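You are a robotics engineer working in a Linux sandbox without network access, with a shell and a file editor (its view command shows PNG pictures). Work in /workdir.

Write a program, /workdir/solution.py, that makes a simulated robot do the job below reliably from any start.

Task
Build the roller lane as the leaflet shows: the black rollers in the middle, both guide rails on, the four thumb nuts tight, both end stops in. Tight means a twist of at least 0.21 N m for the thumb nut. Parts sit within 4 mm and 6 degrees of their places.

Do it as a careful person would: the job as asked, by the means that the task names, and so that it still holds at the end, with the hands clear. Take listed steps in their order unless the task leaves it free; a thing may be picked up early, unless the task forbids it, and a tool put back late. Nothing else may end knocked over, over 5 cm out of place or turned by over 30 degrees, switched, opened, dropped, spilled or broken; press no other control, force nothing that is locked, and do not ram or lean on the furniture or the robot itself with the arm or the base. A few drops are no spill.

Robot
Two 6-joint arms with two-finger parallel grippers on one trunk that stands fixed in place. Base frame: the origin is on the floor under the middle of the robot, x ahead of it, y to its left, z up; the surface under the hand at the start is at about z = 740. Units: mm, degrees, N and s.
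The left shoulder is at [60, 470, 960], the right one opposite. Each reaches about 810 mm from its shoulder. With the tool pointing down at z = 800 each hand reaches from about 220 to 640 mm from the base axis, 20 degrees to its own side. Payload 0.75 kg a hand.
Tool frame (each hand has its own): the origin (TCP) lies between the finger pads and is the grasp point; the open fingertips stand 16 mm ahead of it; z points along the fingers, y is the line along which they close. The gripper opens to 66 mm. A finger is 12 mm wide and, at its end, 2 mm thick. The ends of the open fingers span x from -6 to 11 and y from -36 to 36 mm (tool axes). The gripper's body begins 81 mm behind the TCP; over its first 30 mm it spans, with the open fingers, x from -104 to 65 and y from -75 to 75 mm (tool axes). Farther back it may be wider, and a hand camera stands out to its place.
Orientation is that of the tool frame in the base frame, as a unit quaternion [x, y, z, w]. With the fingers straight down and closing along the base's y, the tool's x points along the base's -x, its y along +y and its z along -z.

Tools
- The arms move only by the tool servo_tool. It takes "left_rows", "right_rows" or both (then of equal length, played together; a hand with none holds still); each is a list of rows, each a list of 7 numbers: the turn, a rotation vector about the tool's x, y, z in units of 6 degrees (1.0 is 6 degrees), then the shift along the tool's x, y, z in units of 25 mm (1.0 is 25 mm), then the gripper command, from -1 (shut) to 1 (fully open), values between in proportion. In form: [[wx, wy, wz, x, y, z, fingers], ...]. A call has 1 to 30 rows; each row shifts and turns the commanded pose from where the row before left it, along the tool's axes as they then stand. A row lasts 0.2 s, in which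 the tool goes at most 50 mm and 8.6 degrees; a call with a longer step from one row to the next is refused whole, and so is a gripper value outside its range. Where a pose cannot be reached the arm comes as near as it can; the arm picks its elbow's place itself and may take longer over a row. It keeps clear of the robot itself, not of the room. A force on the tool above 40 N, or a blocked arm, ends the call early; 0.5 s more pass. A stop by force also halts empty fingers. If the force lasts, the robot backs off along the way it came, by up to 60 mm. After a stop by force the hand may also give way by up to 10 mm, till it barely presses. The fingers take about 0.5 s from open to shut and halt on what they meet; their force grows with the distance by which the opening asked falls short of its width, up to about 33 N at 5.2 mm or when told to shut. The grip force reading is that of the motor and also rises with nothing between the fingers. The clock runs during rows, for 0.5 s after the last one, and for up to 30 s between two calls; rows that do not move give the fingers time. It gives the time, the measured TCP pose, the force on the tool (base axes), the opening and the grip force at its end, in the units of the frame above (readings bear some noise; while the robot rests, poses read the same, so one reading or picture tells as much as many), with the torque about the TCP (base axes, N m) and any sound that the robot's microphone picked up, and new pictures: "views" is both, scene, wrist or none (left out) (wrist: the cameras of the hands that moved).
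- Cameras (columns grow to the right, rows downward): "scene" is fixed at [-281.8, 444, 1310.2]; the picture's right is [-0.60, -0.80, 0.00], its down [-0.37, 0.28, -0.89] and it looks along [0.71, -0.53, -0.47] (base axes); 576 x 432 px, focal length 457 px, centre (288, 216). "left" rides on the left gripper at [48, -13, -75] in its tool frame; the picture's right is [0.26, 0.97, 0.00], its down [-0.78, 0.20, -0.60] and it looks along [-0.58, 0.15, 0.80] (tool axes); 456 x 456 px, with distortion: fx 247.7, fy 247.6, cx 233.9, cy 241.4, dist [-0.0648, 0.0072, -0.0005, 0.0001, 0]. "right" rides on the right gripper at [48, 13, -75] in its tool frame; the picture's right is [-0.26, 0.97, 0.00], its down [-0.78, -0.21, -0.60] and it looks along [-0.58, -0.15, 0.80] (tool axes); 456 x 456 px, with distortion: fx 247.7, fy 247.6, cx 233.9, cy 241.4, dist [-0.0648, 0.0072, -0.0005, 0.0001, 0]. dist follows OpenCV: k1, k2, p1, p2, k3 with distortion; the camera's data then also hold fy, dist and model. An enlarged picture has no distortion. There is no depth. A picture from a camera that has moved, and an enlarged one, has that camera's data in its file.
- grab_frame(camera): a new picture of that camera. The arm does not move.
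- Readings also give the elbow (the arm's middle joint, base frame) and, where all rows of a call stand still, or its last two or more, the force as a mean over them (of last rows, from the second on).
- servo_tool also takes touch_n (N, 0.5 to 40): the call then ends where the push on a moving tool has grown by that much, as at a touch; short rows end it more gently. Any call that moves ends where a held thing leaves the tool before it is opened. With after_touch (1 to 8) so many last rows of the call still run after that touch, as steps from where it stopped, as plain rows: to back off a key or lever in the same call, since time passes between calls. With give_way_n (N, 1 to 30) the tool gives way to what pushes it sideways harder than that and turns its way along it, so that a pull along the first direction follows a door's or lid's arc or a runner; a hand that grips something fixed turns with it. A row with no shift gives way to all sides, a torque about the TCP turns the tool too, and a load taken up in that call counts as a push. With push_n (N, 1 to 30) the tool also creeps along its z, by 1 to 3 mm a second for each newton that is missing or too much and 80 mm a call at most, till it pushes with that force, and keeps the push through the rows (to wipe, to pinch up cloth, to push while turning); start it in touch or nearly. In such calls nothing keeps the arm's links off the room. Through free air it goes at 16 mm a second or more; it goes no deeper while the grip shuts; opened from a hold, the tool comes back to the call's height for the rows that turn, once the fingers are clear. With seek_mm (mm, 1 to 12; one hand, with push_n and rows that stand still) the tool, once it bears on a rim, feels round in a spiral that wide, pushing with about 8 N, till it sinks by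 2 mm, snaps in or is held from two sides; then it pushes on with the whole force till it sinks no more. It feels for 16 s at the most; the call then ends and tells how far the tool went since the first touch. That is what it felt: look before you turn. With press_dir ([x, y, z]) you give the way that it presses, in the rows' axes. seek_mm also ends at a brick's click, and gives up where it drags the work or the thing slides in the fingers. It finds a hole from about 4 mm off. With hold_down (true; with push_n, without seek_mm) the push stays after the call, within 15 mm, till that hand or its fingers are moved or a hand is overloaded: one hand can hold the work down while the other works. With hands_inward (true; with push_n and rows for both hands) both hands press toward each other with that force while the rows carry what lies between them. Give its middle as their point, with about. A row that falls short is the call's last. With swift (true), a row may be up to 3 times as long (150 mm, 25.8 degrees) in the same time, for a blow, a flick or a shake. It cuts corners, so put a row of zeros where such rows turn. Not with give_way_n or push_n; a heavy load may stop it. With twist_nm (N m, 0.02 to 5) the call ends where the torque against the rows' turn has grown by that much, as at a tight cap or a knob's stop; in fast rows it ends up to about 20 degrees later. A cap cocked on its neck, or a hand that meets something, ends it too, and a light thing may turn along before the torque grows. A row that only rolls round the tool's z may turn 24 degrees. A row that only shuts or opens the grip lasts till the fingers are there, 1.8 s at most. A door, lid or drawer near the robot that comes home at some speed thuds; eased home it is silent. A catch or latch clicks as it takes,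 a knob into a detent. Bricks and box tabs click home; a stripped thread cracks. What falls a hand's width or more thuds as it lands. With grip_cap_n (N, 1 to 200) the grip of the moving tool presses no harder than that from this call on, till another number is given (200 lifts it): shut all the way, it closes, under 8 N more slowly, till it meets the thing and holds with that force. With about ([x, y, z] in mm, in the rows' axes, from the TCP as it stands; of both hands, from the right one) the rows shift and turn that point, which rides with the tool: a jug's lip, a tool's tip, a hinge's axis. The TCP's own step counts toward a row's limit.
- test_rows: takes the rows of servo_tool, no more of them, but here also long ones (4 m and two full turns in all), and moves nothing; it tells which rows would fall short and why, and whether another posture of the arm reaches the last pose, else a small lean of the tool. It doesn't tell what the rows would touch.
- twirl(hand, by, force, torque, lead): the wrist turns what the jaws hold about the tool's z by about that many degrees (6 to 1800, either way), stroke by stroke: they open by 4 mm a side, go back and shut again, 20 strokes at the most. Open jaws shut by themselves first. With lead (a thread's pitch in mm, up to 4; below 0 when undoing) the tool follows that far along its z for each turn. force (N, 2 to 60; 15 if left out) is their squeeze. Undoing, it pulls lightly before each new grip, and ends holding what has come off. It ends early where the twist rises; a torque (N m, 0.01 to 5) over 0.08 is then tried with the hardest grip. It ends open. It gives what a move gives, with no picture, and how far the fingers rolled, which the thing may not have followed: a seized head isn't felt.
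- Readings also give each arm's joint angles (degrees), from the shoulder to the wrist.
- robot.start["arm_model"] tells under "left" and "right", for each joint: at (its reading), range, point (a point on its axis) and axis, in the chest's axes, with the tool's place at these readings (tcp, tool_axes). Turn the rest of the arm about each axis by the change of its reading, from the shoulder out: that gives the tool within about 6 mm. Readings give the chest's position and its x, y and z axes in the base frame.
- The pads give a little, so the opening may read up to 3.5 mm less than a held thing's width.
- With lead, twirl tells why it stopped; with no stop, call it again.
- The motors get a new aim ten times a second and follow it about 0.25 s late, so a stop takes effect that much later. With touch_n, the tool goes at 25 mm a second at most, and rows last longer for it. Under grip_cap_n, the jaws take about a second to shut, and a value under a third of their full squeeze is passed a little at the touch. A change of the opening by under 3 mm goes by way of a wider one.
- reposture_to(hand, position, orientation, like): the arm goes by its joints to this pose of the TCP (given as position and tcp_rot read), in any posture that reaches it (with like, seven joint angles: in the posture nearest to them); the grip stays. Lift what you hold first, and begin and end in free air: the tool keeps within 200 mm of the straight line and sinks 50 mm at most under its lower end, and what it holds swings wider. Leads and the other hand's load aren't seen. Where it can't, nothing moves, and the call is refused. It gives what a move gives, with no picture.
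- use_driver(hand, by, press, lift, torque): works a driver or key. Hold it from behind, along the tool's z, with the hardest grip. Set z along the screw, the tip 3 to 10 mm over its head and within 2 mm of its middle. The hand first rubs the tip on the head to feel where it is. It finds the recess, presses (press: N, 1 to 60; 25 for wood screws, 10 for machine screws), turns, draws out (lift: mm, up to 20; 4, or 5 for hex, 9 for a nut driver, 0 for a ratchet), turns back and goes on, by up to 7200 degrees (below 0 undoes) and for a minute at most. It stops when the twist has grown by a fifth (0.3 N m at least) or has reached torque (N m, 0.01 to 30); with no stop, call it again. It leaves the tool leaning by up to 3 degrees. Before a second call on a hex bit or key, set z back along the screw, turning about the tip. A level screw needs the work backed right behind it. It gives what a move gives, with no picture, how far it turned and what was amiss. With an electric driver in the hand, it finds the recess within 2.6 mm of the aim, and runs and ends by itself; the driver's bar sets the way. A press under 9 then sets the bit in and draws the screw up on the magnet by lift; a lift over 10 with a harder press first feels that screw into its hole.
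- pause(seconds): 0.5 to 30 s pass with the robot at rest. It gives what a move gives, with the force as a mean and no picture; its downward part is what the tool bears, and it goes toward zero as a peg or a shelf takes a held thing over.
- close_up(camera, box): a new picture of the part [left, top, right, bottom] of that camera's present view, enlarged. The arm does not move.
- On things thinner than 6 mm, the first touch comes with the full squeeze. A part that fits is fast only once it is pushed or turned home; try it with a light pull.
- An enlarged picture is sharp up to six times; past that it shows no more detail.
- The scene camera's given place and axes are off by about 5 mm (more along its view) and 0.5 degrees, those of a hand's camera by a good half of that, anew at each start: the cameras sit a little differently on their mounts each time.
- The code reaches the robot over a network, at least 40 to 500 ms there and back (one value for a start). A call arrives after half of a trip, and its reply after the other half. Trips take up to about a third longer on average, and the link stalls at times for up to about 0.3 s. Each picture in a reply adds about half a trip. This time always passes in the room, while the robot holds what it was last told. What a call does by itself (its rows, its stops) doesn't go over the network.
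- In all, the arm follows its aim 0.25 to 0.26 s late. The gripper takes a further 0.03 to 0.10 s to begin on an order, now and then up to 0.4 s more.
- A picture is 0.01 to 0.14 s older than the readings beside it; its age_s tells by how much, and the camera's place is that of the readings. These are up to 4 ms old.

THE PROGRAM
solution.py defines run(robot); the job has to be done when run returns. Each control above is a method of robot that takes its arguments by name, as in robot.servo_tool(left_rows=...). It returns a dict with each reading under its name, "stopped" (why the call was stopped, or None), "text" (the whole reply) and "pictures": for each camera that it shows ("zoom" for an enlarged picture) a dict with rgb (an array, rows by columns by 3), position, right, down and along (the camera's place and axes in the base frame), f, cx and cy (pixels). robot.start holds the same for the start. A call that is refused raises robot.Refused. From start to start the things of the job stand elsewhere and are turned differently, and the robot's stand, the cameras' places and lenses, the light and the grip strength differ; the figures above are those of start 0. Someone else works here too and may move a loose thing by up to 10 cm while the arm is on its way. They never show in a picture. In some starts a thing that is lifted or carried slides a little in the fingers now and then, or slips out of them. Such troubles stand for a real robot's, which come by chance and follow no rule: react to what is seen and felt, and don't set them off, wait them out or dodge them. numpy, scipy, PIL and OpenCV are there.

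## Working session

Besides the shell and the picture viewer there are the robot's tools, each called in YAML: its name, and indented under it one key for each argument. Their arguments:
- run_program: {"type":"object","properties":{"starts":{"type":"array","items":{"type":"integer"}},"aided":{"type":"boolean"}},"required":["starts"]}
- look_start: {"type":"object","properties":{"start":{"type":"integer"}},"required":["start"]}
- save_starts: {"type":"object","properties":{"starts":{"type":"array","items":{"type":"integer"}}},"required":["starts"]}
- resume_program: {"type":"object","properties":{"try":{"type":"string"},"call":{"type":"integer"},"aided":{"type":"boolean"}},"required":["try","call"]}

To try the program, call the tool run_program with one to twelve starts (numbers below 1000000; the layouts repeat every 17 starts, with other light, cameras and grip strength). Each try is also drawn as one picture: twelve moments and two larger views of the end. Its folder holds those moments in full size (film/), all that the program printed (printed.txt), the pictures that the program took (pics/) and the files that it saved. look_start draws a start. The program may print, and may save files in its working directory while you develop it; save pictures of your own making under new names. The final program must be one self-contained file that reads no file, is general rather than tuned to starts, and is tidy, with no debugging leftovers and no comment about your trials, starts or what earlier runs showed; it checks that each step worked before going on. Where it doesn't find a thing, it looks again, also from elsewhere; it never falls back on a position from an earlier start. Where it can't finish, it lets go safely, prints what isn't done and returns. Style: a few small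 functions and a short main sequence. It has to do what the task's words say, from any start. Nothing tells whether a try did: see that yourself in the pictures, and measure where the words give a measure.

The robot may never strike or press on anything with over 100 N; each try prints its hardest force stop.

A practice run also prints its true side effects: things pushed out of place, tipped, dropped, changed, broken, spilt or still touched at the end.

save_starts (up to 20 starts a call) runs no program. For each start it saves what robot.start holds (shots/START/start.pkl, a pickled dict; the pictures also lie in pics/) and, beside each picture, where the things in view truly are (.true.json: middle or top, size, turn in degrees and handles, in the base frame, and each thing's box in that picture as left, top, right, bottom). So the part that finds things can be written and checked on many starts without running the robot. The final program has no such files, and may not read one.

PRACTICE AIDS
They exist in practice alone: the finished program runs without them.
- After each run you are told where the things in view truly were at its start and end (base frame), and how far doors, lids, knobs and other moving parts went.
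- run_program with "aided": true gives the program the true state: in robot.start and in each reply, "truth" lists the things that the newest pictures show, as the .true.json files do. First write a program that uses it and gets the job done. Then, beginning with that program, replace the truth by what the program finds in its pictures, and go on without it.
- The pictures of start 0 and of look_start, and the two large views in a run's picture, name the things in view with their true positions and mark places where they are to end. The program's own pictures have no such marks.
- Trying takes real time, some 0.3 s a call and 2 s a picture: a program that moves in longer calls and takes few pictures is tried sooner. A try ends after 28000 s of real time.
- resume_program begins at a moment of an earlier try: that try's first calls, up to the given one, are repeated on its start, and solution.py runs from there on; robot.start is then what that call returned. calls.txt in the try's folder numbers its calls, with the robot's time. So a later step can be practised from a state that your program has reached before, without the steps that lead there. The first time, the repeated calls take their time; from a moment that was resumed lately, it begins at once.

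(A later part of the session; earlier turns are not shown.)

run_program:
  starts: [600,601,602,603,604,605,606,607,608,609,610,611]

```text
start 600: the program ran to its end; ended at 1832 s after 1018 calls; force stops 0; side effects: none; picture: runs/044_start600/film.png
truly, at the start (base frame, mm): short steel roller middle [328.0, 235.0, 771.0], turned 180.0 degrees; short rubber roller middle [484.0, 235.0, 771.0], turned 180.0 degrees; short rubber roller middle [562.0, 235.0, 771.0], turned 180.0 degrees; short steel roller middle [406.0, 235.0, 771.0], turned 180.0 degrees; guide rail middle [281.0, -141.0, 758.0], turned -86.0 degrees; guide rail middle [355.0, -110.0, 758.0], turned -93.0 degrees; end stop middle [502.0, -440.0, 786.0], turned 0.0 degrees; end stop middle [558.0, -440.0, 786.0], turned 0.0 degrees; thumb nut middle [378.0, -323.0, 749.0], turned -118.0 degrees; thumb nut middle [266.0, -349.0, 749.0], turned -108.0 degrees; thumb nut middle [380.0, -422.0, 755.0], turned 160.0 degrees; thumb nut middle [354.0, -515.0, 749.0], turned 23.0 degrees
truly, at the end (base frame, mm): short steel roller middle [497.0, 12.0, 794.0], turned -90.0 degrees; short rubber roller middle [494.0, -137.0, 794.0], turned -90.0 degrees; short rubber roller middle [494.0, -62.0, 794.0], turned -90.0 degrees; short steel roller middle [493.0, -212.0, 794.0], turned -90.0 degrees; guide rail middle [584.0, -101.0, 818.0], turned 90.0 degrees; guide rail middle [404.0, -99.0, 818.0], turned -90.0 degrees; end stop middle [494.0, 89.0, 794.0], turned 90.0 degrees; end stop middle [495.0, -291.0, 794.0], turned -90.0 degrees; thumb nut middle [585.0, 50.0, 813.0], turned -47.0 degrees; thumb nut middle [405.0, -250.0, 813.0], turned 89.0 degrees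; thumb nut middle [585.0, -250.0, 813.0], turned -28.0 degrees; thumb nut middle [405.0, 50.0, 813.0], turned 162.0 degrees
The roller lane is built.

start 601: the program ran to its end; ended at 1826 s after 938 calls; force stops 1, the hardest at 46 N; side effects: none; picture: runs/044_start601/film.png
truly, at the start (base frame, mm): short steel roller middle [328.0, 385.0, 771.0], turned -180.0 degrees; short rubber roller middle [484.0, 385.0, 771.0], turned -180.0 degrees; short rubber roller middle [562.0, 385.0, 771.0], turned -180.0 degrees; short steel roller middle [406.0, 385.0, 771.0], turned -180.0 degrees; guide rail middle [284.0, 92.0, 758.0], turned 97.0 degrees; guide rail middle [350.0, 75.0, 758.0], turned -91.0 degrees; end stop middle [502.0, -290.0, 786.0], turned 0.0 degrees; end stop middle [558.0, -290.0, 786.0], turned 0.0 degrees; thumb nut middle [296.0, -297.0, 750.0], turned 84.0 degrees; thumb nut middle [321.0, -148.0, 749.0], turned 40.0 degrees; thumb nut middle [273.0, -223.0, 749.0], turned 177.0 degrees; thumb nut middle [379.0, -387.0, 749.0], turned -133.0 degrees
truly, at the end (base frame, mm): short steel roller middle [493.0, -63.0, 794.0], turned -90.0 degrees; short rubber roller middle [496.0, 12.0, 794.0], turned -90.0 degrees; short rubber roller middle [496.0, 87.0, 794.0], turned 90.0 degrees; short steel roller middle [494.0, 162.0, 794.0], turned 90.0 degrees; guide rail middle [585.0, 49.0, 818.0], turned -90.0 degrees; guide rail middle [405.0, 49.0, 818.0], turned -90.0 degrees; end stop middle [496.0, 239.0, 794.0], turned 90.0 degrees; end stop middle [495.0, -140.0, 794.0], turned -90.0 degrees; thumb nut middle [405.0, 200.0, 813.0], turned 64.0 degrees; thumb nut middle [585.0, 200.0, 813.0],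 turned 67.0 degrees; thumb nut middle [405.0, -100.0, 813.0], turned 102.0 degrees; thumb nut middle [585.0, -100.0, 813.0], turned -98.0 degrees
The roller lane is built.

start 602: the program ran to its end; ended at 2060 s after 975 calls; force stops 0; side effects: none; picture: runs/044_start602/film.png
truly, at the start (base frame, mm): short steel roller middle [328.0, 335.0, 771.0], turned 180.0 degrees; short rubber roller middle [484.0, 335.0, 771.0], turned 180.0 degrees; short rubber roller middle [562.0, 335.0, 771.0], turned 180.0 degrees; short steel roller middle [406.0, 335.0, 771.0], turned 180.0 degrees; guide rail middle [282.0, 40.0, 758.0], turned -87.0 degrees; guide rail middle [336.0, -3.0, 758.0], turned -92.0 degrees; end stop middle [502.0, -340.0, 786.0], turned 0.0 degrees; end stop middle [558.0, -340.0, 786.0], turned 0.0 degrees; thumb nut middle [348.0, -497.0, 749.0], turned -81.0 degrees; thumb nut middle [273.0, -188.0, 749.0], turned 113.0 degrees; thumb nut middle [273.0, -367.0, 749.0], turned -3.0 degrees; thumb nut middle [270.0, -285.0, 749.0], turned -51.0 degrees
truly, at the end (base frame, mm): short steel roller middle [496.0, 113.0, 794.0], turned -90.0 degrees; short rubber roller middle [496.0, -37.0, 794.0], turned -90.0 degrees; short rubber roller middle [495.0, 37.0, 794.0], turned -90.0 degrees; short steel roller middle [494.0, -113.0, 794.0], turned -90.0 degrees; guide rail middle [585.0, 1.0, 818.0], turned -90.0 degrees; guide rail middle [405.0, -1.0, 818.0], turned -90.0 degrees; end stop middle [495.0, 190.0, 794.0], turned 90.0 degrees; end stop middle [495.0, -190.0, 794.0], turned -90.0 degrees; thumb nut middle [585.0, 150.0, 813.0], turned -12.0 degrees; thumb nut middle [405.0, -150.0, 813.0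], turned 16.0 degrees; thumb nut middle [405.0, 150.0, 813.0], turned -87.0 degrees; thumb nut middle [585.0, -150.0, 813.0], turned 130.0 degrees
The roller lane is built.

start 603: the program ran to its end; ended at 1924 s after 1083 calls; force stops 0; side effects: none; picture: runs/044_start603/film.png
truly, at the start (base frame, mm): short steel roller middle [378.0, 335.0, 771.0], turned -180.0 degrees; short rubber roller middle [534.0, 335.0, 771.0], turned -180.0 degrees; short rubber roller middle [612.0, 335.0, 771.0], turned -180.0 degrees; short steel roller middle [456.0, 335.0, 771.0], turned -180.0 degrees; guide rail middle [324.0, -85.0, 758.0], turned 95.0 degrees; guide rail middle [387.0, -27.0, 758.0], turned -90.0 degrees; end stop middle [552.0, -340.0, 786.0], turned 0.0 degrees; end stop middle [608.0, -340.0, 786.0], turned 0.0 degrees; thumb nut middle [461.0, -490.0, 749.0], turned 139.0 degrees; thumb nut middle [415.0, -322.0, 755.0], turned 114.0 degrees; thumb nut middle [489.0, -427.0, 749.0], turned 82.0 degrees; thumb nut middle [514.0, -203.0, 749.0], turned 3.0 degrees
truly, at the end (base frame, mm): short steel roller middle [545.0, 112.0, 794.0], turned 90.0 degrees; short rubber roller middle [545.0, -37.0, 794.0], turned -90.0 degrees; short rubber roller middle [543.0, 38.0, 794.0], turned -90.0 degrees; short steel roller middle [544.0, -113.0, 794.0], turned 90.0 degrees; guide rail middle [456.0, 0.0, 818.0], turned -90.0 degrees; guide rail middle [634.0, -1.0, 818.0], turned -90.0 degrees; end stop middle [546.0, 190.0, 794.0], turned 90.0 degrees; end stop middle [545.0, -190.0, 794.0], turned 90.0 degrees; thumb nut middle [635.0, 150.0, 813.0], turned -73.0 degrees; thumb nut middle [635.0, -150.0, 813.0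], turned -152.0 degrees; thumb nut middle [455.0, -150.0, 813.0], turned 175.0 degrees; thumb nut middle [455.0, 150.0, 813.0], turned -43.0 degrees
The roller lane is built.

start 604: the program ran to its end; ended at 1792 s after 969 calls; force stops 0; side effects: none; picture: runs/044_start604/film.png
truly, at the start (base frame, mm): short steel roller middle [328.0, 285.0, 771.0], turned 180.0 degrees; short rubber roller middle [484.0, 285.0, 771.0], turned 180.0 degrees; short rubber roller middle [562.0, 285.0, 771.0], turned 180.0 degrees; short steel roller middle [406.0, 285.0, 771.0], turned 180.0 degrees; guide rail middle [279.0, 3.0, 758.0], turned -87.0 degrees; guide rail middle [337.0, -10.0, 758.0], turned -93.0 degrees; end stop middle [502.0, -390.0, 786.0], turned 0.0 degrees; end stop middle [558.0, -390.0, 786.0], turned 0.0 degrees; thumb nut middle [346.0, -328.0, 756.0], turned -37.0 degrees; thumb nut middle [308.0, -244.0, 749.0], turned -171.0 degrees; thumb nut middle [268.0, -366.0, 749.0], turned 80.0 degrees; thumb nut middle [261.0, -310.0, 749.0], turned -4.0 degrees; leaflet middle [754.0, 81.0, 873.0], turned -74.0 degrees
truly, at the end (base frame, mm): short steel roller middle [496.0, 62.0, 794.0], turned 90.0 degrees; short rubber roller middle [496.0, -88.0, 794.0], turned -90.0 degrees; short rubber roller middle [494.0, -12.0, 794.0], turned -90.0 degrees; short steel roller middle [495.0, -162.0, 794.0], turned -90.0 degrees; guide rail middle [405.0, -50.0, 818.0], turned -90.0 degrees; guide rail middle [584.0, -49.0, 818.0], turned -90.0 degrees; end stop middle [496.0, 139.0, 794.0], turned 90.0 degrees; end stop middle [495.0, -239.0, 794.0], turned -90.0 degrees; thumb nut middle [405.0, -200.0, 813.0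], turned -70.0 degrees; thumb nut middle [585.0, -200.0, 813.0], turned -8.0 degrees; thumb nut middle [405.0, 100.0, 813.0], turned -9.0 degrees; thumb nut middle [585.0, 100.0, 813.0], turned -47.0 degrees
The roller lane is built.

start 605: the program ran to its end; ended at 1905 s after 1069 calls; force stops 0; side effects: none; picture: runs/044_start605/film.png
truly, at the start (base frame, mm): short steel roller middle [378.0, 385.0, 771.0], turned -180.0 degrees; short rubber roller middle [534.0, 385.0, 771.0], turned -180.0 degrees; short rubber roller middle [612.0, 385.0, 771.0], turned -180.0 degrees; short steel roller middle [456.0, 385.0, 771.0], turned -180.0 degrees; guide rail middle [321.0, 41.0, 758.0], turned -88.0 degrees; guide rail middle [394.0, 84.0, 758.0], turned -93.0 degrees; end stop middle [552.0, -290.0, 786.0], turned 0.0 degrees; end stop middle [608.0, -290.0, 786.0], turned 0.0 degrees; thumb nut middle [360.0, -178.0, 749.0], turned 56.0 degrees; thumb nut middle [355.0, -385.0, 749.0], turned -168.0 degrees; thumb nut middle [411.0, -371.0, 749.0], turned -97.0 degrees; thumb nut middle [572.0, 55.0, 749.0], turned 23.0 degrees
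truly, at the end (base frame, mm): short steel roller middle [545.0, -62.0, 794.0], turned -90.0 degrees; short rubber roller middle [547.0, 13.0, 794.0], turned -90.0 degrees; short rubber roller middle [543.0, 87.0, 794.0], turned -90.0 degrees; short steel roller middle [545.0, 163.0, 794.0], turned -90.0 degrees; guide rail middle [455.0, 49.0, 818.0], turned -90.0 degrees; guide rail middle [635.0, 49.0, 818.0], turned -90.0 degrees; end stop middle [546.0, 240.0, 794.0], turned 90.0 degrees; end stop middle [546.0, -140.0, 794.0], turned -90.0 degrees; thumb nut middle [635.0, -100.0, 813.0], turned -102.0 degrees; thumb nut middle [455.0, 200.0, 813.0], turned 51.0 degrees; thumb nut middle [455.0, -100.0, 813.0], turned -133.0 degrees; thumb nut middle [635.0, 200.0, 813.0], turned 41.0 degrees
The roller lane is built.

start 606: the program ran to its end; ended at 1829 s after 1010 calls; force stops 0; side effects: none; picture: runs/044_start606/film.png
truly, at the start (base frame, mm): short steel roller middle [328.0, 285.0, 771.0], turned 180.0 degrees; short rubber roller middle [484.0, 285.0, 771.0], turned 180.0 degrees; short rubber roller middle [562.0, 285.0, 771.0], turned 180.0 degrees; short steel roller middle [406.0, 285.0, 771.0], turned 180.0 degrees; guide rail middle [278.0, -35.0, 758.0], turned -92.0 degrees; guide rail middle [341.0, -44.0, 758.0], turned -87.0 degrees; end stop middle [502.0, -390.0, 786.0], turned 0.0 degrees; end stop middle [558.0, -390.0, 786.0], turned 0.0 degrees; thumb nut middle [381.0, -522.0, 749.0], turned -143.0 degrees; thumb nut middle [362.0, -358.0, 755.0], turned -4.0 degrees; thumb nut middle [277.0, -366.0, 749.0], turned -161.0 degrees; thumb nut middle [295.0, -253.0, 749.0], turned -42.0 degrees
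truly, at the end (base frame, mm): short steel roller middle [496.0, 63.0, 794.0], turned -90.0 degrees; short rubber roller middle [496.0, -87.0, 794.0], turned -90.0 degrees; short rubber roller middle [496.0, -12.0, 794.0], turned -90.0 degrees; short steel roller middle [496.0, -162.0, 794.0], turned -90.0 degrees; guide rail middle [406.0, -49.0, 818.0], turned -90.0 degrees; guide rail middle [584.0, -49.0, 818.0], turned -90.0 degrees; end stop middle [495.0, 140.0, 794.0], turned 90.0 degrees; end stop middle [496.0, -239.0, 794.0], turned -90.0 degrees; thumb nut middle [405.0, 100.0, 813.0], turned -174.0 degrees; thumb nut middle [585.0, -200.0, 813.0], turned -140.0 degrees; thumb nut middle [585.0, 100.0, 813.0], turned -132.0 degrees; thumb nut middle [405.0, -200.0, 813.0], turned -128.0 degrees
The roller lane is built.

start 607: the program ran to its end; ended at 581 s after 367 calls; force stops 0; side effects: none; picture: runs/044_start607/film.png
truly, at the start (base frame, mm): short steel roller middle [278.0, 335.0, 771.0], turned 180.0 degrees; short rubber roller middle [434.0, 335.0, 771.0], turned 180.0 degrees; short rubber roller middle [512.0, 335.0, 771.0], turned 180.0 degrees; short steel roller middle [356.0, 335.0, 771.0], turned 180.0 degrees; guide rail middle [236.0, 5.0, 758.0], turned -86.0 degrees; guide rail middle [298.0, 39.0, 758.0], turned -90.0 degrees; end stop middle [452.0, -340.0, 786.0], turned 0.0 degrees; end stop middle [508.0, -340.0, 786.0], turned 0.0 degrees; thumb nut middle [281.0, -201.0, 749.0], turned 89.0 degrees; thumb nut middle [461.0, -28.0, 749.0], turned -153.0 degrees; thumb nut middle [345.0, -435.0, 749.0], turned -132.0 degrees; thumb nut middle [398.0, -210.0, 749.0], turned 89.0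 degrees; leaflet middle [716.0, -118.0, 873.0], turned -99.0 degrees
truly, at the end (base frame, mm): short steel roller middle [445.0, -112.0, 794.0], turned -90.0 degrees; short rubber roller middle [445.0, -38.0, 794.0], turned -90.0 degrees; short rubber roller middle [446.0, 37.0, 794.0], turned 90.0 degrees; short steel roller middle [445.0, 113.0, 794.0], turned -90.0 degrees; guide rail middle [212.0, -71.0, 758.0], turned -89.0 degrees; guide rail middle [535.0, 0.0, 818.0], turned -90.0 degrees; end stop middle [452.0, -340.0, 786.0], turned 0.0 degrees; end stop middle [508.0, -340.0, 786.0], turned 0.0 degrees; thumb nut middle [281.0, -201.0, 749.0], turned 89.0 degrees; thumb nut middle [446.0, -468.0, 749.0], turned -110.0 degrees; thumb nut middle [345.0, -435.0, 749.0], turned -132.0 degrees; thumb nut middle [281.0, -469.0, 749.0], turned -134.0 degrees
Stopped: no hand can bring a part to the place of the near guide rail
Not done: near guide rail, far right thumb nut, near right thumb nut, far left thumb nut, near left thumb nut, left end stop, right end stop

start 608: the program ran to its end; ended at 2158 s after 1121 calls; force stops 0; side effects: none; picture: runs/044_start608/film.png
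truly, at the start (base frame, mm): short steel roller middle [428.0, 385.0, 771.0], turned 180.0 degrees; short rubber roller middle [584.0, 385.0, 771.0], turned 180.0 degrees; short rubber roller middle [662.0, 385.0, 771.0], turned 180.0 degrees; short steel roller middle [506.0, 385.0, 771.0], turned 180.0 degrees; guide rail middle [380.0, 90.0, 758.0], turned -80.0 degrees; guide rail middle [463.0, 103.0, 758.0], turned 89.0 degrees; end stop middle [602.0, -290.0, 786.0], turned 0.0 degrees; end stop middle [658.0, -290.0, 786.0], turned 0.0 degrees; thumb nut middle [412.0, -405.0, 749.0], turned -35.0 degrees; thumb nut middle [448.0, -164.0, 749.0], turned -17.0 degrees; thumb nut middle [386.0, -159.0, 749.0], turned 87.0 degrees; thumb nut middle [594.0, 69.0, 749.0], turned 63.0 degrees
truly, at the end (base frame, mm): short steel roller middle [593.0, -62.0, 794.0], turned 90.0 degrees; short rubber roller middle [595.0, 12.0, 794.0], turned -90.0 degrees; short rubber roller middle [596.0, 87.0, 794.0], turned -90.0 degrees; short steel roller middle [596.0, 163.0, 794.0], turned -90.0 degrees; guide rail middle [686.0, 49.0, 818.0], turned -90.0 degrees; guide rail middle [504.0, 49.0, 818.0], turned 90.0 degrees; end stop middle [597.0, 239.0, 794.0], turned 90.0 degrees; end stop middle [594.0, -140.0, 794.0], turned -90.0 degrees; thumb nut middle [505.0, -100.0, 813.0], turned -42.0 degrees; thumb nut middle [505.0, 200.0, 813.0], turned -67.0 degrees; thumb nut middle [685.0, -100.0, 813.0], turned -24.0 degrees; thumb nut middle [685.0, 200.0, 813.0], turned 61.0 degrees
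The roller lane is built.

start 609: the program ran to its end; ended at 1894 s after 965 calls; force stops 0; side effects: none; picture: runs/044_start609/film.png
truly, at the start (base frame, mm): short steel roller middle [278.0, 435.0, 771.0], turned 180.0 degrees; short rubber roller middle [434.0, 435.0, 771.0], turned 180.0 degrees; short rubber roller middle [512.0, 435.0, 771.0], turned 180.0 degrees; short steel roller middle [356.0, 435.0, 771.0], turned 180.0 degrees; guide rail middle [222.0, -4.0, 758.0], turned -93.0 degrees; guide rail middle [301.0, 115.0, 758.0], turned 94.0 degrees; end stop middle [452.0, -240.0, 786.0], turned 0.0 degrees; end stop middle [508.0, -240.0, 786.0], turned 0.0 degrees; thumb nut middle [331.0, -221.0, 755.0], turned -85.0 degrees; thumb nut middle [319.0, -312.0, 749.0], turned 33.0 degrees; thumb nut middle [297.0, -102.0, 749.0], turned 50.0 degrees; thumb nut middle [209.0, -223.0, 749.0], turned 37.0 degrees
truly, at the end (base frame, mm): short steel roller middle [446.0, 213.0, 794.0], turned -90.0 degrees; short rubber roller middle [444.0, 62.0, 794.0], turned 90.0 degrees; short rubber roller middle [445.0, 137.0, 794.0], turned -90.0 degrees; short steel roller middle [445.0, -12.0, 794.0], turned -90.0 degrees; guide rail middle [355.0, 99.0, 818.0], turned -90.0 degrees; guide rail middle [534.0, 99.0, 818.0], turned 90.0 degrees; end stop middle [444.0, 290.0, 794.0], turned -90.0 degrees; end stop middle [445.0, -91.0, 794.0], turned -90.0 degrees; thumb nut middle [535.0, -50.0, 813.0], turned -56.0 degrees; thumb nut middle [355.0, -50.0, 813.0], turned -49.0 degrees; thumb nut middle [535.0, 250.0, 813.0], turned 92.0 degrees; thumb nut middle [355.0, 250.0, 813.0], turned 43.0 degrees
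The roller lane is built.

start 610: the program ran to its end; ended at 2099 s after 952 calls; force stops 0; side effects: none; picture: runs/044_start610/film.png
truly, at the start (base frame, mm): short steel roller middle [278.0, 335.0, 771.0], turned -180.0 degrees; short rubber roller middle [434.0, 335.0, 771.0], turned -180.0 degrees; short rubber roller middle [512.0, 335.0, 771.0], turned -180.0 degrees; short steel roller middle [356.0, 335.0, 771.0], turned -180.0 degrees; guide rail middle [221.0, 53.0, 758.0], turned 90.0 degrees; guide rail middle [278.0, 9.0, 758.0], turned -92.0 degrees; end stop middle [452.0, -340.0, 786.0], turned 0.0 degrees; end stop middle [508.0, -340.0, 786.0], turned 0.0 degrees; thumb nut middle [305.0, -208.0, 749.0], turned -100.0 degrees; thumb nut middle [481.0, -81.0, 749.0], turned 3.0 degrees; thumb nut middle [299.0, -465.0, 749.0], turned 65.0 degrees; thumb nut middle [319.0, -311.0, 755.0], turned -97.0 degrees; leaflet middle [688.0, 118.0, 873.0], turned -86.0 degrees
truly, at the end (base frame, mm): short steel roller middle [446.0, 113.0, 794.0], turned -90.0 degrees; short rubber roller middle [447.0, -37.0, 794.0], turned -90.0 degrees; short rubber roller middle [446.0, 38.0, 794.0], turned -90.0 degrees; short steel roller middle [446.0, -112.0, 794.0], turned -90.0 degrees; guide rail middle [355.0, -1.0, 818.0], turned 90.0 degrees; guide rail middle [535.0, -1.0, 818.0], turned -90.0 degrees; end stop middle [446.0, 190.0, 794.0], turned -90.0 degrees; end stop middle [446.0, -190.0, 794.0], turned -90.0 degrees; thumb nut middle [535.0, 150.0, 813.0], turned -161.0 degrees; thumb nut middle [355.0, 150.0, 813.0], turned 54.0 degrees; thumb nut middle [355.0, -150.0, 813.0], turned -67.0 degrees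; thumb nut middle [535.0, -150.0, 813.0], turned 134.0 degrees
The roller lane is built.

start 611: the program ran to its end; ended at 1700 s after 959 calls; force stops 0; side effects: none; picture: runs/044_start611/film.png
truly, at the start (base frame, mm): short steel roller middle [278.0, 335.0, 771.0], turned -180.0 degrees; short rubber roller middle [434.0, 335.0, 771.0], turned -180.0 degrees; short rubber roller middle [512.0, 335.0, 771.0], turned -180.0 degrees; short steel roller middle [356.0, 335.0, 771.0], turned -180.0 degrees; guide rail middle [214.0, -46.0, 758.0], turned -90.0 degrees; guide rail middle [269.0, 10.0, 758.0], turned -94.0 degrees; end stop middle [452.0, -340.0, 786.0], turned 0.0 degrees; end stop middle [508.0, -340.0, 786.0], turned 0.0 degrees; thumb nut middle [224.0, -379.0, 749.0], turned 150.0 degrees; thumb nut middle [344.0, -299.0, 755.0], turned -118.0 degrees; thumb nut middle [262.0, -196.0, 749.0], turned 25.0 degrees; thumb nut middle [290.0, -312.0, 755.0], turned 159.0 degrees
truly, at the end (base frame, mm): short steel roller middle [446.0, -112.0, 794.0], turned -90.0 degrees; short rubber roller middle [444.0, -38.0, 794.0], turned -90.0 degrees; short rubber roller middle [445.0, 37.0, 794.0], turned 90.0 degrees; short steel roller middle [446.0, 113.0, 794.0], turned -90.0 degrees; guide rail middle [356.0, 0.0, 818.0], turned -90.0 degrees; guide rail middle [536.0, -1.0, 818.0], turned -90.0 degrees; end stop middle [445.0, 190.0, 794.0], turned -90.0 degrees; end stop middle [446.0, -189.0, 794.0], turned -90.0 degrees; thumb nut middle [355.0, 150.0, 813.0], turned 39.0 degrees; thumb nut middle [355.0, -150.0, 813.0], turned 152.0 degrees; thumb nut middle [535.0, 150.0, 813.0], turned -156.0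 degrees; thumb nut middle [535.0, -150.0, 813.0], turned 12.0 degrees
The roller lane is built.
```

```bash
cd /workdir; ls runs | grep 044; ls runs/044_start607; cat runs/044_start607/printed.txt; wc -l runs/044_start607/calls.txt; cmp solution.py final_044.py && echo same; wc -l src/*
```

```text
044_start600
044_start601
044_start602
044_start603
044_start604
044_start605
044_start606
044_start607
044_start608
044_start609
044_start610
044_start611
calls.txt
film
film.png
pics
printed.txt
solution.py
Stopped: no hand can bring a part to the place of the near guide rail
Not done: near guide rail, far right thumb nut, near right thumb nut, far left thumb nut, near left thumb nut, left end stop, right end stop
367 runs/044_start607/calls.txt
same
   212 src/a_geom.py
    63 src/b_kin.py
   133 src/b_model.py
   408 src/c_vision.py
   235 src/d_arm.py
    99 src/e_cell.py
    99 src/f_move.py
   251 src/g_find.py
   260 src/h_hand.py
   224 src/i_carry.py
   108 src/j_nut.py
   113 src/k_main.py
  2205 total
```

```bash
cd /workdir; for d in runs/044_start6*; do echo "== $d"; cat $d/printed.txt | cut -c1-300; grep -ciE "left the tool|thud|slid|slip" $d/calls.txt; done; head -20 runs/044_start607/calls.txt | cut -c1-300
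```

```text
== runs/044_start600
The roller lane is built.
0
== runs/044_start601
The roller lane is built.
0
== runs/044_start602
The roller lane is built.
0
== runs/044_start603
The roller lane is built.
0
== runs/044_start604
The roller lane is built.
0
== runs/044_start605
The roller lane is built.
0
== runs/044_start606
The roller lane is built.
0
== runs/044_start607
Stopped: no hand can bring a part to the place of the near guide rail
Not done: near guide rail, far right thumb nut, near right thumb nut, far left thumb nut, near left thumb nut, left end stop, right end stop
0
== runs/044_start608
The roller lane is built.
0
== runs/044_start609
The roller lane is built.
0
== runs/044_start610
The roller lane is built.
0
== runs/044_start611
The roller lane is built.
0
1 2.5 s reposture_to
2 2.7 s test_rows
3 5.7 s servo_tool
4 6.6 s reposture_to
5 6.8 s test_rows
6 10.6 s servo_tool
7 10.8 s grab_frame
8 11.5 s test_rows
9 15.4 s servo_tool
10 16.7 s servo_tool
11 16.9 s grab_frame
12 17.6 s test_rows
13 21.6 s servo_tool
14 21.8 s test_rows
15 25.5 s servo_tool
16 26.8 s servo_tool
17 27.1 s grab_frame
18 27.8 s test_rows
19 31.5 s servo_tool
20 31.7 s test_rows
```

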